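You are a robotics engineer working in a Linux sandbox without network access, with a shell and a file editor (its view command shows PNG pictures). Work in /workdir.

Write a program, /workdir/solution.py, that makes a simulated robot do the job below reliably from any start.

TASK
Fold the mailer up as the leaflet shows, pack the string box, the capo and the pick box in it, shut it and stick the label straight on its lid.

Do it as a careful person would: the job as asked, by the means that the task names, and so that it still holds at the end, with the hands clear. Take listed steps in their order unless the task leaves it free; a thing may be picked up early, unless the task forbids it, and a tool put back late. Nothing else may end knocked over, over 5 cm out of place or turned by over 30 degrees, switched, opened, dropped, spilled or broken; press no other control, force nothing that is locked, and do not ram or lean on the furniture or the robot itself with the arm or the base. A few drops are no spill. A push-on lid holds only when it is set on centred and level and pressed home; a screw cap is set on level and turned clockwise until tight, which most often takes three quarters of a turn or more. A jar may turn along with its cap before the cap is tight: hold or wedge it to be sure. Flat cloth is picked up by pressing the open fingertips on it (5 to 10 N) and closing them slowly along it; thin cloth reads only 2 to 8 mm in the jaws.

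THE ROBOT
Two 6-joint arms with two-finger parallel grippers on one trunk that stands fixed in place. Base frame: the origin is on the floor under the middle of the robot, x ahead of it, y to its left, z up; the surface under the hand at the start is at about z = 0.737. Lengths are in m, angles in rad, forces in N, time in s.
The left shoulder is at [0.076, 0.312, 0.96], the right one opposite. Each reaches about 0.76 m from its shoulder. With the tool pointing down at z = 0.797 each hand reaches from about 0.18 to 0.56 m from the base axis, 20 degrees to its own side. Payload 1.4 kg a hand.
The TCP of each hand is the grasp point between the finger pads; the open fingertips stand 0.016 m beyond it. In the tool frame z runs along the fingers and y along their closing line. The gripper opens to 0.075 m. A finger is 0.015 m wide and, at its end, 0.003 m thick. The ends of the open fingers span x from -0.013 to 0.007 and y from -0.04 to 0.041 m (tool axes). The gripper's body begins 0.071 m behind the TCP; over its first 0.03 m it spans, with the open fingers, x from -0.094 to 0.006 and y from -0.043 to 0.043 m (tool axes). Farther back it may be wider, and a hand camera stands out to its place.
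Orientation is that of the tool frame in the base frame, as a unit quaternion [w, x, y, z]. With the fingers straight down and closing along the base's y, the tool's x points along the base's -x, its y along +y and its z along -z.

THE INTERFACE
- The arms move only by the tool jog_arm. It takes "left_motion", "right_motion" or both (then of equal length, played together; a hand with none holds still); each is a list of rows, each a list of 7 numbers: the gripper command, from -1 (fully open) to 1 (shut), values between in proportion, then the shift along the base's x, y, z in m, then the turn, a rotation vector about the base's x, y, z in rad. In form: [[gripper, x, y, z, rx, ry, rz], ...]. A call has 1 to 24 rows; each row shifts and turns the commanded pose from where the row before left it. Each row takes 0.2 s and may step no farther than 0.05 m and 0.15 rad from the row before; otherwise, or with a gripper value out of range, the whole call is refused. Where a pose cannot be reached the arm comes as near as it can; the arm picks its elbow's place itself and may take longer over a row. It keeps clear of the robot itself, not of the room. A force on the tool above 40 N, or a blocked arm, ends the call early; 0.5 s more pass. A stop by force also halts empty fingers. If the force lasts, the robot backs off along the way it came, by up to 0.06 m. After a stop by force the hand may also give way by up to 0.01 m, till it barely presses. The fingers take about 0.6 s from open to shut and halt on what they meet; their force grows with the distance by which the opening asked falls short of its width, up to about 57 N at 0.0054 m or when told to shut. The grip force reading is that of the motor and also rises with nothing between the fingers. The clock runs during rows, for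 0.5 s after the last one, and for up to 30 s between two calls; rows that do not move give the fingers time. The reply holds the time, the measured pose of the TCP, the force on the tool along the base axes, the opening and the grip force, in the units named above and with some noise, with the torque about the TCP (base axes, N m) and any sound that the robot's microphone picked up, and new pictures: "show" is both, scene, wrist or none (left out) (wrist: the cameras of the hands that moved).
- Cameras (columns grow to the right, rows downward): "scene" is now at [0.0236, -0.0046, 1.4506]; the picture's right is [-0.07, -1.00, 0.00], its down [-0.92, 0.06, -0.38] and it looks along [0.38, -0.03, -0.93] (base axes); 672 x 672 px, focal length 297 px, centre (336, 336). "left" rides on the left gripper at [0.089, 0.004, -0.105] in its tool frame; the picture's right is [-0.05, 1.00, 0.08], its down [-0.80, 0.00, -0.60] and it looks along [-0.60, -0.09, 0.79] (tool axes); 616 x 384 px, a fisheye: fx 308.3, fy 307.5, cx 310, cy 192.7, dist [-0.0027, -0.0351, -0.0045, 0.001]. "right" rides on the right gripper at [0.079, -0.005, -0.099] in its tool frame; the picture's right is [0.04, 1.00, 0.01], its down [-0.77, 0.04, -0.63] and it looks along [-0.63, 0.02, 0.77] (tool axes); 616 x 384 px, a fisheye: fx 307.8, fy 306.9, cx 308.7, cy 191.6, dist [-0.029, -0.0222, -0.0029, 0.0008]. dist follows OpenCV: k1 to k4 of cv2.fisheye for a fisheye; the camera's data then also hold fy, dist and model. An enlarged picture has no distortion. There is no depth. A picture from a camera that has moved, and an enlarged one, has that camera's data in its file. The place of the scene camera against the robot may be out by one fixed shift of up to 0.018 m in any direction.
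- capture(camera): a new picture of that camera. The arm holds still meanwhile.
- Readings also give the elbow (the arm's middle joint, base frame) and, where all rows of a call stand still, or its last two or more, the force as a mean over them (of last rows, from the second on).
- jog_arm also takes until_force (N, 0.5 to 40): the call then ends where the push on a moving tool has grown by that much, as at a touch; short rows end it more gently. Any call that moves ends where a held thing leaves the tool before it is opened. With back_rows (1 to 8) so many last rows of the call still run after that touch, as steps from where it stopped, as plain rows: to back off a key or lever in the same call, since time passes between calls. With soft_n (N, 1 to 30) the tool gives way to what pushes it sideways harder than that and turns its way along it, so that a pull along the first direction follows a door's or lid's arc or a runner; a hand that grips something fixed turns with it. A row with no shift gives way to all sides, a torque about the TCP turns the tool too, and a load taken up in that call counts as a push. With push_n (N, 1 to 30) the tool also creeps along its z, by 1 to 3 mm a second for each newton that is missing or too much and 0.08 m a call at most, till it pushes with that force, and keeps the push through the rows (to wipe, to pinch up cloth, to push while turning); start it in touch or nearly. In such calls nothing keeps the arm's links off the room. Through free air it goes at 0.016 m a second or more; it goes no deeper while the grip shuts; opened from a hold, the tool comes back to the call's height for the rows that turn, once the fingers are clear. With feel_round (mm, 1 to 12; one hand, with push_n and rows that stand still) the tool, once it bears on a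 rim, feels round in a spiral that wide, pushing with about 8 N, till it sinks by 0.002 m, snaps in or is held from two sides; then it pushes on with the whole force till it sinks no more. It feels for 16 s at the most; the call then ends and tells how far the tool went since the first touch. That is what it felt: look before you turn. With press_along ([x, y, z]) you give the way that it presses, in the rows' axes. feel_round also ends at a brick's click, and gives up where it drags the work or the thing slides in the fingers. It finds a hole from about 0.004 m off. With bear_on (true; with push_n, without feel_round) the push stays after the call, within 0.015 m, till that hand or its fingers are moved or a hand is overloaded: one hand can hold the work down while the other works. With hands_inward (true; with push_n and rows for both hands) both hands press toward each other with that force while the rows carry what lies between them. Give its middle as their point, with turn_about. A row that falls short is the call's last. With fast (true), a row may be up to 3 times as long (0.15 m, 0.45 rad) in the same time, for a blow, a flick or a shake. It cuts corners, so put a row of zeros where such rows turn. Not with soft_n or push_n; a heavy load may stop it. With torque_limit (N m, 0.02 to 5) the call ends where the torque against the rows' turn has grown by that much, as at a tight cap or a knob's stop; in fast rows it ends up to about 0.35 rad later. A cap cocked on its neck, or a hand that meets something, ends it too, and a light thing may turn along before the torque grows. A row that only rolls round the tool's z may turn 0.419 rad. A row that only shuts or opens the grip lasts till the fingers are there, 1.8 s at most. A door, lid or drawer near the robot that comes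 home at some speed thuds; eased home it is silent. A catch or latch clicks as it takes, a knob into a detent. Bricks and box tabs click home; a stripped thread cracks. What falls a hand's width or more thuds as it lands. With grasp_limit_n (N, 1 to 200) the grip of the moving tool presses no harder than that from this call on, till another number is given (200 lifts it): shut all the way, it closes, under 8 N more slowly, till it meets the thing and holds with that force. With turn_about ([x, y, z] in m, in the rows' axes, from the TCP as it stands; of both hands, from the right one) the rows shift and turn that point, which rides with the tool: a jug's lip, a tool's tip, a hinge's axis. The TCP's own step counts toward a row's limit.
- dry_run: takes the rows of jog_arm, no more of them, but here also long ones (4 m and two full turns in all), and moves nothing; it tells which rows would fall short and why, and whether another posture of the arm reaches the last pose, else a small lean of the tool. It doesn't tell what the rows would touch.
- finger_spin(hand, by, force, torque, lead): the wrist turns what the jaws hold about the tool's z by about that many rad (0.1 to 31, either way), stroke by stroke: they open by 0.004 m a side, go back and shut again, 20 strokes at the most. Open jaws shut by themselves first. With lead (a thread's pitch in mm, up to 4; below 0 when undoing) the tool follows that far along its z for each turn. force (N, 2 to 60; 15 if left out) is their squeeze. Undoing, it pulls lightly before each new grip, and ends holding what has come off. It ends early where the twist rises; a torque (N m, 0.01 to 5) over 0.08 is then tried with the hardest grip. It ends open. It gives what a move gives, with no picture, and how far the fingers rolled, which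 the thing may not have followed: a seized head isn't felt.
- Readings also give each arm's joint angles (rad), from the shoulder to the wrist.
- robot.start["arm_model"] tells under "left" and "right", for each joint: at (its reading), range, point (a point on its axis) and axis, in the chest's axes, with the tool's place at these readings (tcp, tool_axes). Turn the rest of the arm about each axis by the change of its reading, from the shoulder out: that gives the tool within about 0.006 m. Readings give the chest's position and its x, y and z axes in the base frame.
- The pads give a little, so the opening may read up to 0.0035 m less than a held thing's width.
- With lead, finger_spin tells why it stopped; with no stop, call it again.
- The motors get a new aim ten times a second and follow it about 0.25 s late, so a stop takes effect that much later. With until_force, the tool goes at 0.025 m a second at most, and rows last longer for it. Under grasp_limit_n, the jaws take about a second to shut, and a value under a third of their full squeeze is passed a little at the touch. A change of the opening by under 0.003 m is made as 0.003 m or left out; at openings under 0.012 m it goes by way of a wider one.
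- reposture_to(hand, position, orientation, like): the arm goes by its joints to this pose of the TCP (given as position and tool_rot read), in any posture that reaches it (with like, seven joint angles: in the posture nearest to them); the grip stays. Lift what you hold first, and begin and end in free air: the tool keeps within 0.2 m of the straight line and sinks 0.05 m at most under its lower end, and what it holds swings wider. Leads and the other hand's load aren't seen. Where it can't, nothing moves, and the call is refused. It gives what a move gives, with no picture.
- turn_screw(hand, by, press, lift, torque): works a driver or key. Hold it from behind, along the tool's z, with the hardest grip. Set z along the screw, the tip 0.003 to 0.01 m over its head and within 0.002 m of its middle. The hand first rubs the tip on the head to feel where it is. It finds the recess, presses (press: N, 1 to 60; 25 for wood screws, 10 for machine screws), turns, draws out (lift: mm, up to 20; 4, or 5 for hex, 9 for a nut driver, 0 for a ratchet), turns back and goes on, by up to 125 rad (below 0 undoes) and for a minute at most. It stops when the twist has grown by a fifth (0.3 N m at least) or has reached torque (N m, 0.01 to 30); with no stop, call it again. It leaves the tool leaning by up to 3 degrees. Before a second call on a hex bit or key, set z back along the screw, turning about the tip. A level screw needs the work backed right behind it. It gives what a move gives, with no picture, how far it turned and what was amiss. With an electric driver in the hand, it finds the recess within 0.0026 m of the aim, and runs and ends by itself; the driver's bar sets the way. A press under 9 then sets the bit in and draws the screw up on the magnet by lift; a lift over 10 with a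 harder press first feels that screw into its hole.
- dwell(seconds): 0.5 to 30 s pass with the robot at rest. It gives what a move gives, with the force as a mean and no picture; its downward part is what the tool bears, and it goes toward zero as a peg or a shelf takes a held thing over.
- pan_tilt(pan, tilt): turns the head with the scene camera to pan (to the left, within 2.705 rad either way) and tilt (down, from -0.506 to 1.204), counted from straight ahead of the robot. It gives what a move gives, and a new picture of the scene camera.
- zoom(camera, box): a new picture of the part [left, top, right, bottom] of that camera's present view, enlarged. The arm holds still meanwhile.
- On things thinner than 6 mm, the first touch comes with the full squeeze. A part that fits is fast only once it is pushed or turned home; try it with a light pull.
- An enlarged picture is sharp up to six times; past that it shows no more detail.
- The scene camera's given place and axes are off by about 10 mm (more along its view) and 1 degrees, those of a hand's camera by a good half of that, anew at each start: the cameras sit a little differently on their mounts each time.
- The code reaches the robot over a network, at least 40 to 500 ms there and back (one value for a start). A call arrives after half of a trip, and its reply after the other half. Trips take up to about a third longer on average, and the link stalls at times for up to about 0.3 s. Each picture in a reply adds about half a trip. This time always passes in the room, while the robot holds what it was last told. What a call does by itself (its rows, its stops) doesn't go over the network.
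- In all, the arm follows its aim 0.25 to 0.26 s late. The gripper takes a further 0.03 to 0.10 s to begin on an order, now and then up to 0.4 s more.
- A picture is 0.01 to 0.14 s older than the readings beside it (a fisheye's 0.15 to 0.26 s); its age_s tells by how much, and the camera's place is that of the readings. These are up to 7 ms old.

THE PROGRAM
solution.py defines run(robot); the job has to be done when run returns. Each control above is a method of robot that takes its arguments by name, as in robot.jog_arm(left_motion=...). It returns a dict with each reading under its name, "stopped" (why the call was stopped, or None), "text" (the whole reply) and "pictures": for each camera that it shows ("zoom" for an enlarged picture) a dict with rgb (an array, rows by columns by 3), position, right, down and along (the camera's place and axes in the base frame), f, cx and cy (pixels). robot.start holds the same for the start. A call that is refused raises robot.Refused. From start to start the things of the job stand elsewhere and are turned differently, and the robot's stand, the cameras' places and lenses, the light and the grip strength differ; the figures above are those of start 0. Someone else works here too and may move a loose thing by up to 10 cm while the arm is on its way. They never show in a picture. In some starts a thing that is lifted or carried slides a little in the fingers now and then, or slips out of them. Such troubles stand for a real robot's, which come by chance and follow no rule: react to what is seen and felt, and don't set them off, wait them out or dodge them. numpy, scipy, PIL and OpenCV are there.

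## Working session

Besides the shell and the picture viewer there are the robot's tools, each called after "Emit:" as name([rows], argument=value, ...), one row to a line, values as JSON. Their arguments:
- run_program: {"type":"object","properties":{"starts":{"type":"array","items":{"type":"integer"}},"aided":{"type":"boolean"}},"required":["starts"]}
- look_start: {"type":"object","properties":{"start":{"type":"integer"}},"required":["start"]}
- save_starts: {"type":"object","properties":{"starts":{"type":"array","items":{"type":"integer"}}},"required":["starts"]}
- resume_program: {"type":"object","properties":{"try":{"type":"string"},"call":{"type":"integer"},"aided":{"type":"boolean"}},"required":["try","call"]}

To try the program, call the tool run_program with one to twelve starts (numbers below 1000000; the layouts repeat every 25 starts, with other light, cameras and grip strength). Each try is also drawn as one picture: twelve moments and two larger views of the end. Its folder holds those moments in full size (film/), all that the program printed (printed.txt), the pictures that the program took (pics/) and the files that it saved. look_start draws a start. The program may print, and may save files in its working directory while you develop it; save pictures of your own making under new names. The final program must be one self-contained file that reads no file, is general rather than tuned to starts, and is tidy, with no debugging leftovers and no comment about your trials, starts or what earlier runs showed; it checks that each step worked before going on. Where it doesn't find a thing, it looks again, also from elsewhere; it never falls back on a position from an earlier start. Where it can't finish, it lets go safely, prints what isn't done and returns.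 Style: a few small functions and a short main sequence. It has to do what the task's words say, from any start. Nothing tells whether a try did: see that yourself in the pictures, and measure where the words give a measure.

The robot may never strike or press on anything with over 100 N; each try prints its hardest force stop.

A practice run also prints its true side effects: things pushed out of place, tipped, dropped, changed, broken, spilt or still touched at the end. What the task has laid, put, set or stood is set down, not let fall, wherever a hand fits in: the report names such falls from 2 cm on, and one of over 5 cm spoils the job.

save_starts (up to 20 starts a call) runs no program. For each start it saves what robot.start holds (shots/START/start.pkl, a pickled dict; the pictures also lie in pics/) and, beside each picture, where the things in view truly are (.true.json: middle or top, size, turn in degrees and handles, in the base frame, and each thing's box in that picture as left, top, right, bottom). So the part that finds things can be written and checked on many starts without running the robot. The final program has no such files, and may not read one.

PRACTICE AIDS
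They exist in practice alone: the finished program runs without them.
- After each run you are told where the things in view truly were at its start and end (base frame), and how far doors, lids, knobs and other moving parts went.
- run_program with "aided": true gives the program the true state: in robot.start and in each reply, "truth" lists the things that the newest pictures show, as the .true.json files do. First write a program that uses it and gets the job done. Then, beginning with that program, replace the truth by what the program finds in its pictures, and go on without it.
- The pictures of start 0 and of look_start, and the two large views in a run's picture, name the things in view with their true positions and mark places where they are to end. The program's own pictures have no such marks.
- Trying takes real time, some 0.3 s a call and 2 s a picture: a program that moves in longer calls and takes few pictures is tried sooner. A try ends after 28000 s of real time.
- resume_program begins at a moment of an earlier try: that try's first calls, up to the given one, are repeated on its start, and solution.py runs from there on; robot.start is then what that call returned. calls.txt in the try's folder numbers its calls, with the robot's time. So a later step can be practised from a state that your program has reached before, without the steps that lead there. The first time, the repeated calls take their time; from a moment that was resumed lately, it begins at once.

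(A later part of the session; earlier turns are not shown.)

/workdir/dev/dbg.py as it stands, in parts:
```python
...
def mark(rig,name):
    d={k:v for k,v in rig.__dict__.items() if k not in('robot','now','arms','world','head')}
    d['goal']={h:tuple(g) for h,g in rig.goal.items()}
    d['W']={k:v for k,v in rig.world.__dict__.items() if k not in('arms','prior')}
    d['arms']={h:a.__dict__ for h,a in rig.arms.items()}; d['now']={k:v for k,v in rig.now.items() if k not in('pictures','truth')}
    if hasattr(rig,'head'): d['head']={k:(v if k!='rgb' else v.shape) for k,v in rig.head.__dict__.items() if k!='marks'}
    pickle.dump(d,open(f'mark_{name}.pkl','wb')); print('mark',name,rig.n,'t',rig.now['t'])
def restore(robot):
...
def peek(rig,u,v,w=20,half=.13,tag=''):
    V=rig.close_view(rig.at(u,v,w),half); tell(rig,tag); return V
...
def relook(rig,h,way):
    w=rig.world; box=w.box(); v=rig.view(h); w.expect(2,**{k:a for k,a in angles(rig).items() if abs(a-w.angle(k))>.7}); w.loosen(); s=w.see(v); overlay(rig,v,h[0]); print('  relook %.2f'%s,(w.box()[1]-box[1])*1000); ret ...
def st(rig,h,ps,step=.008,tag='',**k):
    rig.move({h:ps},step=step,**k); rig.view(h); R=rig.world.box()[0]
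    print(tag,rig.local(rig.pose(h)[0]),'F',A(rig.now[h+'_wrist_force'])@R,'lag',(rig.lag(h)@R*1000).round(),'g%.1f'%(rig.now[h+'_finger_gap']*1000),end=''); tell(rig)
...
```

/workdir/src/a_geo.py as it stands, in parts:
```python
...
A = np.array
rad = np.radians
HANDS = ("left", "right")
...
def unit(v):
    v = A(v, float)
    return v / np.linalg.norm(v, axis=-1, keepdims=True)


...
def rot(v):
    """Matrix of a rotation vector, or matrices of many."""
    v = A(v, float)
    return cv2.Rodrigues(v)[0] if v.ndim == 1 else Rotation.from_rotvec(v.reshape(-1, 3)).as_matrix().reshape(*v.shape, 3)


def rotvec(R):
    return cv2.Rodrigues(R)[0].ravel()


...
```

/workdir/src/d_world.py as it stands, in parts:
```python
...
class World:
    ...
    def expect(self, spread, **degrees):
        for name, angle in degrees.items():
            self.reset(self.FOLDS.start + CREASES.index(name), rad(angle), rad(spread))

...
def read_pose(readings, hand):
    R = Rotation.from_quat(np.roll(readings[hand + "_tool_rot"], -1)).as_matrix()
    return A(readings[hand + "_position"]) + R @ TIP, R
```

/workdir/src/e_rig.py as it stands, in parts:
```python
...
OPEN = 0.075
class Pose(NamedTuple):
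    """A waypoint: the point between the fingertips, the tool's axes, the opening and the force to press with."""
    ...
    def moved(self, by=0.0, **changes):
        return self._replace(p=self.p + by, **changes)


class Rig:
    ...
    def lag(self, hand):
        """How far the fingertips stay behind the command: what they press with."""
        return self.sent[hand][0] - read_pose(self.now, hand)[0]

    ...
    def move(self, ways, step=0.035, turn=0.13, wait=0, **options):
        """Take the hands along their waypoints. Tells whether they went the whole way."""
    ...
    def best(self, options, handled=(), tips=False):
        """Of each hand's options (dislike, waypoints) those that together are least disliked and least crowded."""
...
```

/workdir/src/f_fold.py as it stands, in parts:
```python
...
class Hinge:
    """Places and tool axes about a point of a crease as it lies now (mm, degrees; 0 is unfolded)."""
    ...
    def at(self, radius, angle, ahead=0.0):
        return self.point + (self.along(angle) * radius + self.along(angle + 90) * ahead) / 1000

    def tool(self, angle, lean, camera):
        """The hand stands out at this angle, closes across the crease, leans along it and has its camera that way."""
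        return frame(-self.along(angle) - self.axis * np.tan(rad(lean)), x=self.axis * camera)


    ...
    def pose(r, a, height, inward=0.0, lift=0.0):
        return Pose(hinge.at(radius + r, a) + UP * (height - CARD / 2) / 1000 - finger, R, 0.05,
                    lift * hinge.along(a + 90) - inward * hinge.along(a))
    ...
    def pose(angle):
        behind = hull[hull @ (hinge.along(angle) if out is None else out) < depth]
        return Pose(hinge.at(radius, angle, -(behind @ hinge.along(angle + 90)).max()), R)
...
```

```bash
cd /workdir && cat src/f_fold.py dev/dbg.py dev/x1.py dev/x7.py mk.py m.py dev/mock.py
```

```text
# ---------------------------------------------------------------- handling card

SIDE = {"left": -1, "right": 1}
OTHER = {"left": "right", "right": "left"}
LEANS = [(tilt, leaning([np.cos(toward), np.sin(toward), 0], tilt, roll)) for tilt in (0, 15, 30, 43, 55)
         for toward in rad(np.arange(0, 360 if tilt else 1, 30)) for roll in range(-120, 121, 30)]


class Hinge:
    """Places and tool axes about a point of a crease as it lies now (mm, degrees; 0 is unfolded)."""

    def __init__(self, rig, name, place, side=1):
        parent, (u, v), (a, b), _ = PANELS[name]
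        R, t = rig.world.panels()[parent]
        self.point = t + R @ A([place if a else u, v if a else place, CARD / 2]) / 1000
        self.axis, self.flat = R @ [a, b, 0] * side, R @ [-b, a, 0] * side

    def along(self, angle):
        return rot(self.axis * rad(angle)) @ self.flat

    def at(self, radius, angle, ahead=0.0):
        return self.point + (self.along(angle) * radius + self.along(angle + 90) * ahead) / 1000

    def tool(self, angle, lean, camera):
        """The hand stands out at this angle, closes across the crease, leans along it and has its camera that way."""
        return frame(-self.along(angle) - self.axis * np.tan(rad(lean)), x=self.axis * camera)


def pin_options(rig, spots, force):
    """Ways for a hand to hold the card down at one of these spots (dislike, u, v)."""
    return [(dislike + (tilt / 35) ** 2, [Pose(p + 0.02 * UP, R), Pose(p, R, 0.0, -force * UP)])
            for dislike, u, v in spots for p in [rig.at(u, v, CARD)] for tilt, R in LEANS]


def above(pose, height=0.015):
    return pose.moved(UP * height, force=np.zeros(3))


def press_down(rig, poses):
    """Touch the card first and only then bear on it, so that it does not slide."""
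    rig.move({h: [above(p, 0.004), above(p, -0.003), p] for h, p in poses.items()}, step=0.008)


def let_up(rig, *hands):
    rig.move({h: [above(rig.goal[h], 0), above(rig.goal[h], 0.02)] for h in hands}, step=0.015)


def slide(rig, shift, turn):
    """Carry the flat blank over the table under both hands."""
    R0, t0 = rig.world.box()
    motion = [(rot(UP * turn * s), t0 + shift * s) for s in np.linspace(0, 1, 5)]
    options = {h: [] for h in HANDS}
    for hand, (u, v) in product(HANDS, [(-125, 0), (125, 0), (-70, -88), (70, -88), (-70, 88), (70, 88), (0, -88), (0, 140)]):
        track = [t + R @ R0 @ A([u, v, CARD]) / 1000 for R, t in motion]
        dislike = 3 + SIDE[hand] * (track[2] - motion[2][1])[1] / 0.04
        options[hand] += [(dislike + (tilt / 25) ** 2, [Pose(p, R, 0.0, -5 * UP) for p in track]) for tilt, R in LEANS[::2] if dislike < 3]
    ways = rig.best(options, handled=list(PANELS)[1:])
    rig.travel({h: above(way[0]) for h, way in ways.items()})
    press_down(rig, {h: way[0] for h, way in ways.items()})
    rig.move({h: [b.moved(force=2.5 * unit(b.p - a.p + 1e-9) - 5 * UP) for a, b in zip(way, way[1:])] + way[-1:]
              for h, way in ways.items()}, step=0.012)
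    let_up(rig, *HANDS)
    rig.world.x[rig.world.BOX] += [*shift, 0, 0, turn]
    rig.world.loosen(0.01, 4)


def prise_way(hinge, radius, angle, lean, camera, grip=4.5):
    """One finger's pad presses on a flat panel's cut edge and takes it up by friction."""
    R = hinge.tool(84, lean, camera)
    finger = R[:, 1] * np.sign(R[:, 1] @ hinge.flat) * 0.025 - UP * 0.006 * abs(np.sin(rad(lean)))

    def pose(r, a, height, inward=0.0, lift=0.0):
        return Pose(hinge.at(radius + r, a) + UP * (height - CARD / 2) / 1000 - finger, R, 0.05,
                    lift * hinge.along(a + 90) - inward * hinge.along(a))
    return [pose(7, 0, 22), pose(4, 0, 4), pose(4, 0, -2), pose(4, 0, -1, 0, -1.5), pose(-1, 0, -1, grip, -1.5)] + [
        pose(-1, angle * s, 0, grip, 1) for s in (0.1, 0.3, 0.5, 0.75, 1)]


def prise(rig, hand, way):
    rig.move({hand: way[:2]})
    rig.settle(hand, within=0.0012)
    rig.move({hand: way[2:6]}, step=0.004)
    rig.move({hand: way[6:]}, step=0.01)


FINGER_EDGES = np.concatenate([np.linspace(b[k], b[k + 4], 12) for b in hand_blocks(0)[:2] for k in range(12)])


def sweep_way(hinge, radius, angles, R, depth, out=None):
    """Shut fingers push a panel round its crease. They reach behind it by depth, past its far edge or the one facing out."""
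    hull = FINGER_EDGES @ R.T * 1000

    def pose(angle):
        behind = hull[hull @ (hinge.along(angle) if out is None else out) < depth]
        return Pose(hinge.at(radius, angle, -(behind @ hinge.along(angle + 90)).max()), R)
    return [pose(a) for a in angles]
# ---- development helpers
import pickle,base64,zlib,time
np.set_printoptions(suppress=True,precision=1,linewidth=170)
_call=Rig.call
def _c(self,control,**k):
    r=_call(self,control,**k); self.n=getattr(self,'n',0)+1
    if control=='jog_arm':
        extra=[l for l in r['text'].split('\n') if l and not l.startswith(('t:','left_','right_','chest','head','truth','left joints','right joints','pictures'))]
        if r['stopped'] or extra:
            print('  !',self.n,r['stopped'],[e[:12]+'..'+e[-100:] for e in extra]); self.bad=getattr(self,'bad',0)+('reach' in r['text'])
            if self.bad>3: raise SystemExit
    return r
Rig.call=_c
def mark(rig,name):
    d={k:v for k,v in rig.__dict__.items() if k not in('robot','now','arms','world','head')}
    d['goal']={h:tuple(g) for h,g in rig.goal.items()}
    d['W']={k:v for k,v in rig.world.__dict__.items() if k not in('arms','prior')}
    d['arms']={h:a.__dict__ for h,a in rig.arms.items()}; d['now']={k:v for k,v in rig.now.items() if k not in('pictures','truth')}
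    if hasattr(rig,'head'): d['head']={k:(v if k!='rgb' else v.shape) for k,v in rig.head.__dict__.items() if k!='marks'}
    pickle.dump(d,open(f'mark_{name}.pkl','wb')); print('mark',name,rig.n,'t',rig.now['t'])
def restore(robot):
    if type(robot).__name__=="Mock": robot.resume(pickle.loads(zlib.decompress(base64.b64decode(STATE))))
    d=pickle.loads(zlib.decompress(base64.b64decode(STATE))); rig=Rig.__new__(Rig); rig.robot=robot; rig.arms={}
    for h,a in d.pop('arms').items(): rig.arms[h]=Arm.__new__(Arm); rig.arms[h].__dict__=a
    for a in rig.arms.values(): a.p,a.R,a.points,a.axes=a.forward(a.UPRIGHT); a.at=a.UPRIGHT
    rig.world=World(rig.arms); rig.world.__dict__.update(d.pop('W'))
    if 'head' in d: rig.head=View.__new__(View); rig.head.__dict__=d.pop('head'); rig.head.rgb=np.zeros(rig.head.rgb,np.uint8)
    rig.__dict__.update(d); rig.now.update(robot.start)
    rig.goal={h:Pose(*g) if len(g)>2 else Pose(*g,OPEN) for h,g in rig.goal.items()}; return rig
def things(rig):
    t=rig.now.get('truth',[]); t=t['things'] if isinstance(t,dict) else t
    return {x['name']:x for x in t}
SHORT={'front wall':'front','back wall':'back','lid':'lid','tuck flap':'tuck'}
for s_,k_ in(('right','R'),('left','L')):
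    for a_,b_ in(('front ear','fear'),('back ear','bear'),('outer wall','outer'),('wall top','top'),('inner wall','inner'),('lid wing','wing')): SHORT[s_+' '+a_]=b_+k_
def angles(rig):
    return {SHORT[n[7:]]:t['now'] for n,t in things(rig).items() if n.startswith('mailer') and 'now' in t}
def tell(rig,tag=''):
    T=things(rig); m=T.get('mailer'); s=''
    if m: s=f"box {(A(m['centre'])*1000).round().astype(int)} yaw {m['yaw']:.0f} tilt {m['tilt']}"
    print('   ',rig.n,tag,s,' '.join(f'{k}={v:.0f}' for k,v in angles(rig).items() if abs(v)>.6))
def show(rig,h,tag=''):
    R=rig.world.box()[0]
    print(rig.n,tag,h[0],'at',rig.local(rig.pose(h)[0]),'lag',rig.lag(h)@R*1000,'F',A(rig.now[h+'_wrist_force'])@R,'gap %.1f'%(rig.now[h+'_finger_gap']*1000))
def peek(rig,u,v,w=20,half=.13,tag=''):
    V=rig.close_view(rig.at(u,v,w),half); tell(rig,tag); return V
def overlay(rig,view,name):
    im=view.rgb.copy(); uv,vis,good=view.marks
    for q,g in zip(uv[vis],good[vis]): cv2.circle(im,(int(round(q[0])),int(round(q[1]))),1,(0,255,0) if g else (255,0,0),-1)
    cv2.imwrite(f'ov_{rig.n:03d}_{name}.png',im[...,::-1])
def T(rig,du,dv,tilt,x=None,y=None):
    """tool leaning toward (du,dv) by tilt"""
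    d=rig.way(du,dv); z=-d*np.sin(rad(tilt))-UP*np.cos(rad(tilt))
    return frame(z,x=None if x is None else rig.way(*x),y=None if y is None else rig.way(*y))
LOG=[]
def logq(rig,h):
    q=rig.joints(h); arm=rig.arms[h]; p,R,pts,ax=arm.forward(q); pr,Rr=read_pose(rig.now,h); ps,Rs=rig.sent[h]
    qc,_=arm.inverse(p+ps-pr,Rs@Rr.T@R,q,0); F=A(rig.now[h+'_wrist_force']); Tq=A(rig.now[h+'_wrist_torque']); tcp=A(rig.now[h+'_position'])
    tau=np.cross(ax,tcp-pts)@F+ax@Tq; LOG.append(np.r_[qc-q,tau]); pickle.dump(LOG,open('logq.pkl','wb'))
def true_obstacles(rig):
    T=things(rig)
    for n in('string box','capo','pick box'):
        if n in T: t=T[n]; rig.obstacles[n]=(A(t['centre']),rot(UP*rad(t['yaw'])),A(t['size'])/2)
    if 'label' in T:
        t=T['label']; R=rot(UP*rad(t['yaw'])); rig.obstacles['feeder']=(A(t['centre'])+R@[0,.026,-.036],R,A([.06,.071,.04]))
_best=Rig.best
def describe(rig,P):
    R=rig.world.box()[0].T@P.R; b=-R[:,2]
    return f"{rig.local(P.p).round().astype(int)} tilt {np.degrees(np.arccos(b[2])):.0f}@{np.degrees(np.arctan2(b[1],b[0])):.0f} cam@{np.degrees(np.arctan2(R[1,0],R[0,0])):.0f}"
def _b(self,options,*a,**k):
    t=time.process_time(); w=_best(self,options,*a,**k); c,room,ch=self.verdict
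    if not k.get('tips') or c>8: print('  plan cost %.1f room %.0f'%(c,room*1000),'%.1fs'%(time.process_time()-t),'travel' if k.get('tips') else ' | '.join(f'{h[0]} d{options[h][ch[h]][0]:.1f} '+describe(self,w[h][0]) for h in w))
    return w
Rig.best=_b
def relook(rig,h,way):
    w=rig.world; box=w.box(); v=rig.view(h); w.expect(2,**{k:a for k,a in angles(rig).items() if abs(a-w.angle(k))>.7}); w.loosen(); s=w.see(v); overlay(rig,v,h[0]); print('  relook %.2f'%s,(w.box()[1]-box[1])*1000); return rig.follow(way,box)
def st(rig,h,ps,step=.008,tag='',**k):
    rig.move({h:ps},step=step,**k); rig.view(h); R=rig.world.box()[0]
    print(tag,rig.local(rig.pose(h)[0]),'F',A(rig.now[h+'_wrist_force'])@R,'lag',(rig.lag(h)@R*1000).round(),'g%.1f'%(rig.now[h+'_finger_gap']*1000),end=''); tell(rig)
def look(rig,tag='',half=.27):
    w=rig.world; v=rig.close_view(rig.at(0,40,30),half); w.expect(2,**{k:a for k,a in angles(rig).items() if abs(a-w.angle(k))>.7}); w.search_box(v,.024,8); s=w.see(v); overlay(rig,v,'s'); tell(rig,tag); print('      seen %.2f'%s,w.x[w.BOX][:3]*1000,np.degrees(w.x[w.BOX][5]).round(1))
def run(robot):
    rig=Rig(robot); w=rig.world; m=things(rig)['mailer']; true_obstacles(rig)
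    w.reset(w.BOX,[*m['centre'][:2],m['centre'][2]-.0014,0,0,rad(m['yaw'])],[.003,.003,.003,0,0,.02])
    park={'left':Pose(A([.26,.36,.93]),DOWN,OPEN),'right':Pose(A([.26,-.36,.93]),DOWN,OPEN)}
    rig.move({h:[park[h]] for h in HANDS}); rig.turn_head(0,1.15); true_obstacles(rig)
    v=rig.close_view(rig.at(0,80),.28); v.shift=w.search_turn(v); print('scene',w.see(v))
    for h,s in(('left',1),('right',-1)):
        views=[]; good=0
        for dx,dy,dz,az,tilt,roll in((.0,.03,.13,0,0,0),(.04,.1,.08,60,25,45),(.06,.0,.08,180,25,55),(.0,.08,.09,90,40,0),(-.04,.02,.08,0,10,-30),(.03,-.04,.08,120,40,-60),(-.02,.06,.08,90,10,-90),(.07,.05,.07,160,35,-100)):
            p=Pose(rig.at(0,0)+[dx,s*dy,dz],leaning([np.cos(rad(az)),s*np.sin(rad(az)),0],tilt,s*roll),OPEN)
            if rig.arms[h].slack(rig.arms[h].inverse(p.p,p.R))<.1: print('skip',h,az,tilt,roll); continue
            rig.travel({h:p,**({'left':park['left']} if h=='right' and not views else {})}); v=rig.view(h)
            if not good: v.shift=w.search_turn(v)
            p0=rig.local(rig.pose(h)[0]); sh=w.see(v,(16,10,6,4,2.5,2) if good<4 else (8,5,3,2)); good+=sh>.55; views.append(v)
            print(h,round(sh,2),rig.local(rig.pose(h)[0])-p0)
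        print(w.see_fingertips(views),np.degrees(w.x[w.OFFSET[h]]),w.x[w.MOUNT[h]]*1000)
    mark(rig,'cal')
def run(robot):
    rig=restore(robot); w=rig.world; L,R=HANDS
    for name,place,rad_,top,leans,spots,hd in(('wingL',180,45.8,22,(-20,-30,-40),[(abs(v-180)/30,u,v) for u in(-30,10,50) for v in(135,160)],['wingL']),):
        opts=[((lean/20)**2,prise_way(Hinge(rig,name,place),rad_,top,lean,-1,4)) for lean in leans]
        ways=rig.best({L:opts,R:pin_options(rig,spots,12)},handled=hd)
        pin=ways[R][1]; way=ways[L]
        rig.travel({R:above(pin),L:way[0]}); press_down(rig,{R:pin})
        way=relook(rig,L,way); rig.move({L:way[:2]}); rig.settle(L,within=.0012)
        st(rig,L,way[2:6],.004)
        for p in way[6:]: st(rig,L,[p],.006)
        st(rig,L,way[8:4:-1],.006,'back')
        st(rig,L,[way[1],way[0]],.006,'free'); let_up(rig,R); mark(rig,name)
    for name,place,rad_,top,leans,spots,hd in(('bearL',82,57.2,60,(0,-10,-20),[(abs(v-80)/30,u,v) for u in(-50,-30,10) for v in(45,)],['bearL']),):
        opts=[((lean/20)**2,prise_way(Hinge(rig,name,place),rad_,top,lean,-1,3.5)) for lean in leans]
        ways=rig.best({L:opts,R:pin_options(rig,spots,12)},handled=hd)
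        pin=ways[R][1]; way=ways[L]
        rig.travel({R:above(pin),L:way[0]}); press_down(rig,{R:pin})
        way=relook(rig,L,way); rig.move({L:way[:2]}); rig.settle(L,within=.0012)
        st(rig,L,way[2:6],.004)
        for p in way[6:]: st(rig,L,[p],.006)
        st(rig,L,[way[-1].moved(rig.way(-1,0,1)*.02,force=np.zeros(3))],.006,'free'); mark(rig,name)
#!/usr/bin/env python3
# mk.py EXP [RUN MARK]: build solution.py from src + dev/dbg.py + dev/EXP.py (+ embedded state)
import sys,glob,os,pickle,zlib,base64
from m import rundir
s=''.join(open(f).read()+'\n' for f in sorted(glob.glob('src/*.py')))+open('dev/dbg.py').read()+'\n'
if len(sys.argv)>2:
    d=rundir(sys.argv[2]); b=open(f'{d}/mark_{sys.argv[3]}.pkl','rb').read()
    s+='STATE=%r\n'%base64.b64encode(zlib.compress(b)); print('resume',os.path.basename(d),'call',pickle.loads(b)['n'])
else: s+='STATE=None\n'
s+=open(f'dev/{sys.argv[1]}.py').read()
open('solution.py','w').write(s); compile(s,'s','exec')
import sys,glob,os,re
from PIL import Image,ImageDraw
# usage: m.py RUN(or 'last') width cols pattern...   (pattern: glob on pic names, or index range a-b)
def rundir(x):
    if x=='last': return sorted(glob.glob('runs/*'),key=os.path.getmtime)[-1]
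    return sorted(glob.glob('runs/'+x+'*'))[-1] if not os.path.isdir('runs/'+x) else 'runs/'+x
if __name__=='__main__':
    d=rundir(sys.argv[1]); w=int(sys.argv[2]); cols=int(sys.argv[3]); fs=[]
    for p in sys.argv[4:]:
        if '/' in p: fs+=sorted(glob.glob(d+'/'+p))
        elif re.match(r'^\d+-\d+(:\w+)?$',p):
            r,*k=p.split(':'); a,b=map(int,r.split('-')); fs+=[f for f in sorted(glob.glob(d+'/pics/*'+(k[0] if k else '')+'.png')) if a<=int(os.path.basename(f).split('_')[0])<=b]
        else: fs+=sorted(glob.glob(d+'/pics/'+p+'*.png'))
    ims=[Image.open(f).convert('RGB') for f in fs]
    ims=[i.resize((w,int(i.height*w/i.width)),Image.LANCZOS) for i in ims]
    rows=[ims[i:i+cols] for i in range(0,len(ims),cols)]
    H=sum(max(i.height for i in r) for r in rows); M=Image.new('RGB',(w*min(cols,len(ims)),H)); y=0;k=0
    for r in rows:
        for j,i in enumerate(r):
            ImageDraw.Draw(i).text((3,3),os.path.basename(fs[k])[:-4],fill=(255,255,0)); M.paste(i,(j*w,y));k+=1
        y+=max(i.height for i in r)
    M.save('/tmp/a.png'); print(d,len(fs),M.size)
"""kinematic stand-in for the robot: catches crashes and out-of-reach rows"""
import sys,pickle,json,runpy,os,numpy as np
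sys.path.insert(0,'/workdir/dev')
from base import *
class Refused(Exception): pass
class Mock:
    Refused=Refused
    def __init__(s,n):
        s.start=pickle.load(open(f'/workdir/shots/{n}/start.pkl','rb'))
        T={}
        for c in['scene','left','right']:
            for t in json.load(open(f'/workdir/shots/{n}/pics/000_{c}.true.json'))['things']: T[t['name']]=t
        s.start['truth']=list(T.values()); s.r=dict(s.start); s.k={h:Kin(s.start,h) for h in('left','right')}; s.n=0; s.t=0
        s.c={h:(A(s.r[h+'_position']),quat(s.r[h+'_tool_rot'])) for h in s.k}
    def resume(s,d):
        s.r.update(d['now']); s.start=dict(s.r); s.c={h:(p-R@A([-.002,0,.016]),R) for h,(p,R) in d['sent'].items()}
    def reply(s,text=''):
        s.n+=1; r=dict(s.r); r['text']=text; r['stopped']=None; r['t']=s.t; r['pictures']=dict(s.start['pictures'],zoom=s.start['pictures']['scene']); return r
    def jog_arm(s,left_motion=None,right_motion=None,**k):
        text=[]
        for h,rows in(('left',left_motion),('right',right_motion)):
            if rows is None: continue
            assert 1<=len(rows)<=24
            p,R=s.c[h]; q=A(s.r[h+'_joint angles'])[J]; bad=None
            for i,row in enumerate(rows):
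                row=A(row); assert abs(row[0])<=1 and np.linalg.norm(row[1:4])<=.05 and np.linalg.norm(row[4:])<=.15,row
                p=p+row[1:4]; R=rotv(row[4:])@R; q,e=s.k[h].ik(p,R,q,.02)
                if e>1e-3:
                    bad=bad or f'{h} hand out of reach row {i} q {np.round(q,2)} e {e:.3f}'; p,R=s.k[h].fk(q)[:2]
            if bad: text.append(bad)
            s.c[h]=(p,R); qq=np.zeros(7); qq[J]=q; s.r[h+'_joint angles']=list(qq); s.r[h+'_position']=list(p); x=Rot.from_matrix(R).as_quat(); s.r[h+'_tool_rot']=[x[3],*x[:3]]
            s.r[h+'_finger_gap']=.075*(1-rows[-1][0])/2
        s.t+=.2*len(left_motion or right_motion)+.5
        return s.reply('\n'.join(text))
    def __getattr__(s,n): return lambda **k:s.reply()
if __name__=='__main__':
    os.makedirs('/tmp/mock',exist_ok=True); os.chdir('/tmp/mock')
    sys.tracebacklimit=3; import traceback; sys.excepthook=lambda t,v,b:print("ERROR",repr(v),[(f.name,f.lineno) for f in traceback.extract_tb(b)][1:])
    m=Mock(int(sys.argv[1])); runpy.run_path('/workdir/solution.py')['run'](m); print('mock calls',m.n,'t',m.t)
```

Emit:
resume_program(try="034_start13", call=55, aided=true)

```text
start 13: the program ran to its end; ended at 126 s after 39 calls; force stops 0; side effects: pa mailer is still touched; picture: runs/035_start13/film.png
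truly, at the start (base frame, m): mailer middle [0.399, 0.083, 0.751], turned -89.0 degrees; string box middle [0.335, 0.376, 0.764], turned -79.0 degrees; mailer inside top [0.403, 0.083, 0.753], turned -89.0 degrees; capo middle [0.419, 0.398, 0.765], turned -76.0 degrees; pick box middle [0.491, 0.401, 0.765], turned -145.0 degrees; label middle [0.572, -0.274, 0.825], turned -74.0 degrees; mailer right front ear middle [0.313, -0.04, 0.751], turned to -0.0 degrees (shut 90.0, open 0.0); mailer left inner wall middle [0.397, 0.27, 0.751], turned to 0.0 degrees (shut 90.0, open 0.0); mailer left wall top middle [0.398, 0.24, 0.751], turned to 0.0 degrees (shut 90.0, open 0.0); mailer front wall middle [0.31, 0.082, 0.751], turned to 0.0 degrees (shut 90.0, open 0.0); mailer left front ear middle [0.31, 0.204, 0.751], turned to -0.0 degrees (shut 90.0, open 0.0); mailer left outer wall middle [0.398, 0.209, 0.751], turned to 0.0 degrees (shut 90.0, open 0.0); spares tray middle [0.419, 0.398, 0.755], turned -76.0 degrees; mailer right outer wall middle [0.4, -0.043, 0.751], turned to 0.0 degrees (shut 90.0, open 0.0); mailer right wall top middle [0.401, -0.074, 0.751], turned to 0.0 degrees (shut 90.0, open 0.0); mailer right inner wall middle [0.401, -0.104, 0.751], turned to 0.0 degrees (shut 90.0, open 0.0)
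truly, at the end (base frame, m): mailer middle [0.427, 0.037, 0.751], turned -89.0 degrees; string box middle [0.335, 0.376, 0.764], turned -79.0 degrees; mailer inside top [0.431, 0.037, 0.753], turned -89.0 degrees; capo middle [0.419, 0.398, 0.765], turned -76.0 degrees; pick box middle [0.491, 0.401, 0.765], turned -145.0 degrees; label middle [0.572, -0.274, 0.825], turned -74.0 degrees; mailer back wall middle [0.516, 0.038, 0.751], turned to -0.0 degrees (shut 90.0, open 0.0); mailer left back ear middle [0.512, 0.158, 0.762], turned to 23.9 degrees (shut 90.0, open 0.0); mailer left outer wall middle [0.425, 0.163, 0.752], turned to 0.9 degrees (shut 90.0, open 0.0); mailer right back ear middle [0.517, -0.084, 0.751], turned to 0.0 degrees (shut 90.0, open 0.0); mailer left wall top middle [0.424, 0.194, 0.752], turned to 1.1 degrees (shut 90.0, open 0.0); mailer right outer wall middle [0.429, -0.089, 0.751], turned to 0.1 degrees (shut 90.0, open 0.0); mailer left lid wing middle [0.603, 0.147, 0.751], turned to 0.0 degrees (shut 90.0, open 0.0); mailer left inner wall middle [0.423, 0.224, 0.754], turned to 1.2 degrees (shut 90.0, open 0.0); mailer lid middle [0.603, 0.04, 0.751], turned to 0.0 degrees (shut 90.0, open 0.0); mailer front wall middle [0.338, 0.035, 0.751], turned to 0.0 degrees (shut 90.0, open 0.0)
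truly, parts that move: mailer right front ear turns from 90 (shut) to 0 (open) degrees: -0 at the start, -0 to -0 on the way, 0 at the end; mailer left inner wall turns from 90 (shut) to 0 (open) degrees: 0 at the start, 0 to 5 on the way, 1.2 at the end; mailer left wall top turns from 90 (shut) to 0 (open) degrees: 0 at the start, 0 to 5.6 on the way, 1.1 at the end; mailer front wall turns from 90 (shut) to 0 (open) degrees: 0 at the start, 0 to 0 on the way, 0 at the end; mailer left front ear turns from 90 (shut) to 0 (open) degrees: -0 at the start, -0 to -0 on the way, 0 at the end; mailer left outer wall turns from 90 (shut) to 0 (open) degrees: 0 at the start, 0 to 7 on the way, 0.9 at the end; mailer right outer wall turns from 90 (shut) to 0 (open) degrees: 0 at the start, 0 to 0.1 on the way, 0.1 at the end; mailer right wall top turns from 90 (shut) to 0 (open) degrees: 0 at the start, 0 to 0 on the way, 0 at the end
  plan cost 2.5 room 19 0.2s l d1.0 [-115  180   27] tilt 21@-106 cam@-88 | r d1.4 [ 50 160  23] tilt 30@-90 cam@-124
  relook 0.97 [ 1.6 -0.8  0.2]
 [-103.4  179.1    8.9] F [-4.6 -1.9 -0.2] lag [29.  3.  9.] g50.2    63  box [427  37 751] yaw -89 tilt 0 wingL=5 outerL=1 topL=1 innerL=1
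 [-103.3  179.1    9. ] F [-3.4  0.6 -0.3] lag [29.  2. 10.] g50.2    65  box [427  37 751] yaw -89 tilt 0 wingL=4 outerL=1 topL=1 innerL=1
 [-103.2  179.1   10.1] F [-3.   2.  -1.6] lag [29.  0. 11.] g50.6    67  box [427  37 751] yaw -89 tilt 0 wingL=6 outerL=1 topL=1 innerL=1
 [-103.2  179.1   13.1] F [-3.1  0.5 -0.1] lag [30. -1. 10.] g50.2    69  box [427  37 751] yaw -89 tilt 0 wingL=10 outerL=1 topL=1 innerL=1
 [-102.9  178.9   14.5] F [-2.8  2.7 -0.9] lag [30. -2. 10.] g50.2    71  box [427  37 751] yaw -89 tilt 0 wingL=11 outerL=1 topL=1 innerL=1
back [-74.8 182.4  18.6] F [-0.3 -1.7 -0.4] lag [ 0. -1. -1.] g49.9    73  box [427  37 751] yaw -89 tilt 0 outerL=1 topL=1
free [-113.6  177.    20.9] F [-0.7 -0.3 -1. ] lag [-1.  3.  6.] g49.9    75  box [427  37 751] yaw -89 tilt 0 outerL=1 topL=1 innerL=1
mark wingL 76 t 106.0
  plan cost 1.4 room 19 0.1s l d0.0 [-134   82   25] tilt 6@-180 cam@-90 | r d1.4 [10 45 23] tilt 15@0 cam@-119
  relook 0.95 [0.4 0.7 0.1]
 [-122.2   82.6    8.4] F [-4.  -0.8 -0.1] lag [20.  0.  5.] g50.2    84  box [427  37 751] yaw -89 tilt 0 bearL=6 outerL=1 topL=1 innerL=1
 [-121.7   82.6   13.6] F [-3.1  0.9 -0.9] lag [22. -1.  9.] g50.2    86  box [427  37 751] yaw -89 tilt 0 bearL=11 outerL=1 topL=1 innerL=1
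 [-118.1   82.3   25.1] F [-3.5 -0.1  1.5] lag [22. -1.  5.] g50.2    88  box [427  37 751] yaw -89 tilt 0 bearL=23 outerL=1 topL=1 innerL=1
 [-113.3   82.5   33.8] F [-3.9  0.1  0.9] lag [23. -3.  4.] g50.2    90  box [427  37 751] yaw -89 tilt 0 bearL=33 outerL=1 topL=1 innerL=1
 [-100.2   82.6   48. ] F [-3.1 -1.   2.1] lag [18. -3. -5.] g50.2    92  box [427  37 751] yaw -89 tilt 0 bearL=54 outerL=1 topL=1 innerL=1
free [-110.3   81.1   60.1] F [-0.8 -0.9 -0.3] lag [-1.  0.  5.] g49.9    94  box [427  37 751] yaw -89 tilt 0 bearL=24 outerL=1 topL=1 innerL=1
mark bearL 94 t 125.3
```

View /workdir/start0/pics/000_scene.png

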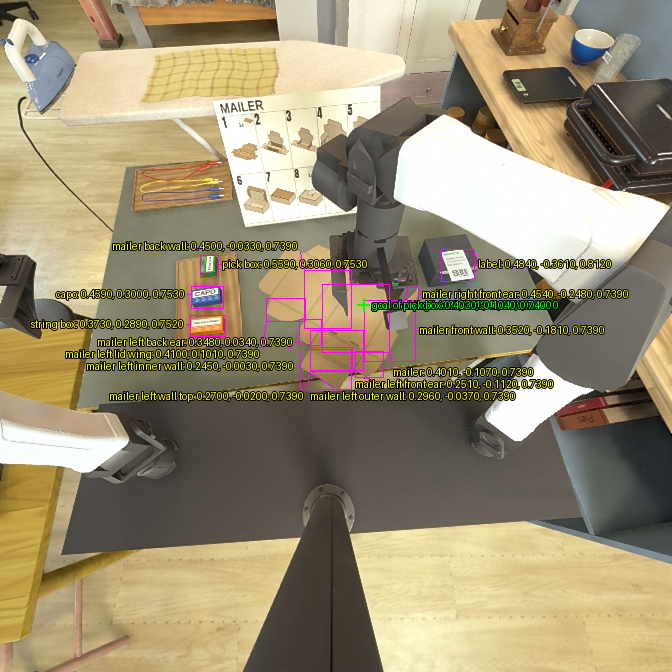

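```bash
cd /workdir && python3 - <<'E'
import re
s=open('src/f_fold.py').read()
s=s.replace('''

def pin_options''','''
    def turned(self, pose, angle, force=0.0):
        R = rot(self.axis * rad(angle))
        arm = R @ (pose.p - self.point)
        return Pose(self.point + arm, R @ pose.R, pose.gap, force * unit(np.cross(self.axis, arm)))


def pin_options''',1)
open('src/f_fold.py','w').write(s)
s=open('dev/dbg.py').read()
s=s.replace("""'F',A(rig.now[h+'_wrist_force'])@R,'lag',(rig.lag(h)@R*1000).round(),'g%.1f'""","""'F',A(rig.now[h+'_wrist_force'])@R,'lag',(rig.lag(h)@R*1000).round().astype(int),np.degrees(rotvec(rig.sent[h][1]@read_pose(rig.now,h)[1].T)@R).round().astype(int),'g%.1f'""")
open('dev/dbg.py','w').write(s)
E
cat > dev/x9.py <<'E'
def run(robot):
    rig=restore(robot); w=rig.world; L,R=HANDS
    w.expect(2,bearL=24)
    ear=Hinge(rig,'bearL',86); wall=Hinge(rig,'back',0); opts=[]
    for lean,cam in product((-20,-10,0,10,20),(1,-1)):
        T_=ear.tool(56,lean,cam); way=[Pose(ear.at(r,56),T_,g) for r,g in((78,OPEN),(34,OPEN),(26,.04),(24,0))]
        way+=[wall.turned(way[-1],a) for a in(10,20,30,40,50)]
        opts.append((abs(lean)/20,way))
    way=rig.best({L:opts},handled=['bearL','back','wingL'])[L]
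    rig.move({L:way[:1]}); way=relook(rig,L,way)
    st(rig,L,way[1:2]); st(rig,L,way[2:4],wait=3); mark(rig,'pinch')
    for p in way[4:]: st(rig,L,[p],turn=.05)
    peek(rig,-60,80,half=.2)
    st(rig,L,[way[-1].moved(gap=.03)],wait=2); st(rig,L,[way[-1].moved(-way[-1].R[:,2]*.06,gap=.05)]); peek(rig,-60,80,half=.2); mark(rig,'lift')
E
./mk.py x9 035 bearL && python3 dev/mock.py 13 | grep -E "plan|mock|ERR|!"
```

```text
resume 035_start13 call 94
  plan cost 0.0 room 19 0.0s l d0.0 [-139   86   66] tilt 34@180 cam@-90
mock calls 22 t 14.200000000000001
```

Emit:
resume_program(try="035_start13", call=94, aided=true)

```text
start 13: the program ran to its end; ended at 147 s after 22 calls; force stops 0; side effects: pa mailer is still touched; picture: runs/036_start13/film.png
truly, at the start (base frame, m): mailer middle [0.399, 0.083, 0.751], turned -89.0 degrees; string box middle [0.335, 0.376, 0.764], turned -79.0 degrees; mailer inside top [0.403, 0.083, 0.753], turned -89.0 degrees; capo middle [0.419, 0.398, 0.765], turned -76.0 degrees; pick box middle [0.491, 0.401, 0.765], turned -145.0 degrees; label middle [0.572, -0.274, 0.825], turned -74.0 degrees; mailer right front ear middle [0.313, -0.04, 0.751], turned to -0.0 degrees (shut 90.0, open 0.0); mailer left inner wall middle [0.397, 0.27, 0.751], turned to 0.0 degrees (shut 90.0, open 0.0); mailer left wall top middle [0.398, 0.24, 0.751], turned to 0.0 degrees (shut 90.0, open 0.0); mailer front wall middle [0.31, 0.082, 0.751], turned to 0.0 degrees (shut 90.0, open 0.0); mailer left front ear middle [0.31, 0.204, 0.751], turned to -0.0 degrees (shut 90.0, open 0.0); mailer left outer wall middle [0.398, 0.209, 0.751], turned to 0.0 degrees (shut 90.0, open 0.0); spares tray middle [0.419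, 0.398, 0.755], turned -76.0 degrees; mailer right outer wall middle [0.4, -0.043, 0.751], turned to 0.0 degrees (shut 90.0, open 0.0); mailer right wall top middle [0.401, -0.074, 0.751], turned to 0.0 degrees (shut 90.0, open 0.0); mailer right inner wall middle [0.401, -0.104, 0.751], turned to 0.0 degrees (shut 90.0, open 0.0)
truly, at the end (base frame, m): mailer middle [0.427, 0.037, 0.751], turned -89.0 degrees; string box middle [0.335, 0.376, 0.764], turned -79.0 degrees; mailer inside top [0.431, 0.037, 0.753], turned -89.0 degrees; label middle [0.572, -0.274, 0.825], turned -74.0 degrees; mailer back wall middle [0.515, 0.038, 0.759], turned to 16.7 degrees (shut 90.0, open 0.0); mailer left wall top middle [0.424, 0.194, 0.752], turned to 1.1 degrees (shut 90.0, open 0.0); mailer left outer wall middle [0.424, 0.163, 0.752], turned to 0.9 degrees (shut 90.0, open 0.0); mailer left inner wall middle [0.423, 0.224, 0.754], turned to 1.2 degrees (shut 90.0, open 0.0); mailer left back ear middle [0.507, 0.157, 0.772], turned to 30.2 degrees (shut 90.0, open 0.0); mailer right back ear middle [0.516, -0.084, 0.759], turned to 0.0 degrees (shut 90.0, open 0.0); mailer right outer wall middle [0.429, -0.089, 0.751], turned to 0.1 degrees (shut 90.0, open 0.0); mailer lid middle [0.598, 0.04, 0.784], turned to -0.4 degrees (shut 90.0, open 0.0); mailer left front ear middle [0.337, 0.157, 0.751], turned to 0.0 degrees (shut 90.0, open 0.0); mailer front wall middle [0.338, 0.035, 0.751], turned to 0.0 degrees (shut 90.0, open 0.0); mailer right wall top middle [0.43, -0.12, 0.751], turned to 0.0 degrees (shut 90.0, open 0.0); mailer right lid wing middle [0.602, -0.067, 0.784], turned to 0.0 degrees (shut 90.0, open 0.0)
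truly, parts that move: mailer right front ear turns from 90 (shut) to 0 (open) degrees: -0 at the start, -0 to -0 on the way, 0 at the end; mailer left inner wall turns from 90 (shut) to 0 (open) degrees: 0 at the start, 0 to 1.2 on the way, 1.2 at the end; mailer left wall top turns from 90 (shut) to 0 (open) degrees: 0 at the start, 0 to 1.1 on the way, 1.1 at the end; mailer front wall turns from 90 (shut) to 0 (open) degrees: 0 at the start, 0 to 0 on the way, 0 at the end; mailer left front ear turns from 90 (shut) to 0 (open) degrees: -0 at the start, -0 to -0 on the way, 0 at the end; mailer left outer wall turns from 90 (shut) to 0 (open) degrees: 0 at the start, 0 to 0.9 on the way, 0.9 at the end; mailer right outer wall turns from 90 (shut) to 0 (open) degrees: 0 at the start, 0 to 0.1 on the way, 0.1 at the end; mailer right wall top turns from 90 (shut) to 0 (open) degrees: 0 at the start, 0 to 0 on the way, 0 at the end
  plan cost 0.0 room 19 0.0s l d0.0 [-139   86   66] tilt 34@180 cam@-90
  relook 0.86 [-1.1 -0.1  0.1]
 [-112.9   87.3   30.8] F [ 0.3 -0.5 -0.1] lag [ 0 -2 -2] [0 0 0] g74.9    98  box [427  37 751] yaw -89 tilt 0 bearL=24 outerL=1 topL=1 innerL=1
 [-109.6   87.3   25.7] F [-0.9  0.1  2.5] lag [ 2 -2 -5] [0 0 0] g2.2    100  box [427  37 751] yaw -89 tilt 0 bearL=55 outerL=1 topL=1 innerL=1
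mark pinch 100 t 131.7
 [-109.5   81.9   30.1] F [-2.   1.1  2.8] lag [ 2 -1 -5] [0 1 0] g2.2    102  box [427  37 751] yaw -89 tilt 0 bearL=55 back=10 outerL=1 topL=1 innerL=1
 [-109.9   76.3   33.5] F [-2.5 -0.7  5. ] lag [ 3  1 -5] [1 1 0] g2.2    104  box [427  37 751] yaw -89 tilt 0 bearL=55 back=19 outerL=1 topL=1 innerL=1
 [-110.    69.9   35.6] F [-2.7 -1.6  5.5] lag [ 3  2 -5] [1 1 0] g2.2    106  box [427  37 751] yaw -89 tilt 0 bearL=55 back=29 outerL=1 topL=1 innerL=1
 [-110.3   64.8   36.9] F [-3.2 -3.2  7.5] lag [ 3  2 -5] [1 1 0] g2.2    108  box [427  37 751] yaw -89 tilt 0 bearL=55 back=38 outerL=1 topL=1 innerL=1
 [-109.6   61.3   38.4] F [-3.  -0.7  5.3] lag [ 2  0 -6] [ 1  2 -1] g2.2    110  box [427  37 751] yaw -89 tilt 0 bearL=56 back=44 outerL=1 topL=1 innerL=1 lid=-13
    111  box [427  37 751] yaw -89 tilt 0 bearL=56 back=44 outerL=1 topL=1 innerL=1 lid=-13
 [-110.5   61.5   38.6] F [-1.  -1.1  0.3] lag [ 3 -1 -6] [ 2  2 -1] g30.1    113  box [427  37 751] yaw -89 tilt 0 bearL=50 back=17 outerL=1 topL=1 innerL=1
 [-140.5   24.5   62.4] F [ 0.2  0.  -0.9] lag [ 0 -2  2] [0 0 0] g50.2    115  box [427  37 751] yaw -89 tilt 0 back=17 topL=1 outerL=1 innerL=1 bearL=30
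    116  box [427  37 751] yaw -89 tilt 0 back=17 topL=1 outerL=1 innerL=1 bearL=30
mark lift 116 t 146.4
```

```bash
cd /workdir && ls runs/036_start13/pics && python3 m.py last 520 3 0-200:zoom 004 008 016 020
```

```text
120_left.json
120_left.png
122_left.json
122_left.png
124_left.json
124_left.png
126_left.json
126_left.png
129_left.json
129_left.png
131_left.json
131_left.png
133_left.json
133_left.png
135_left.json
135_left.png
138_left.json
138_left.png
139_zoom.json
139_zoom.png
141_left.json
141_left.png
143_left.json
143_left.png
144_zoom.json
144_zoom.png
runs/036_start13 2 (1040, 520)
```

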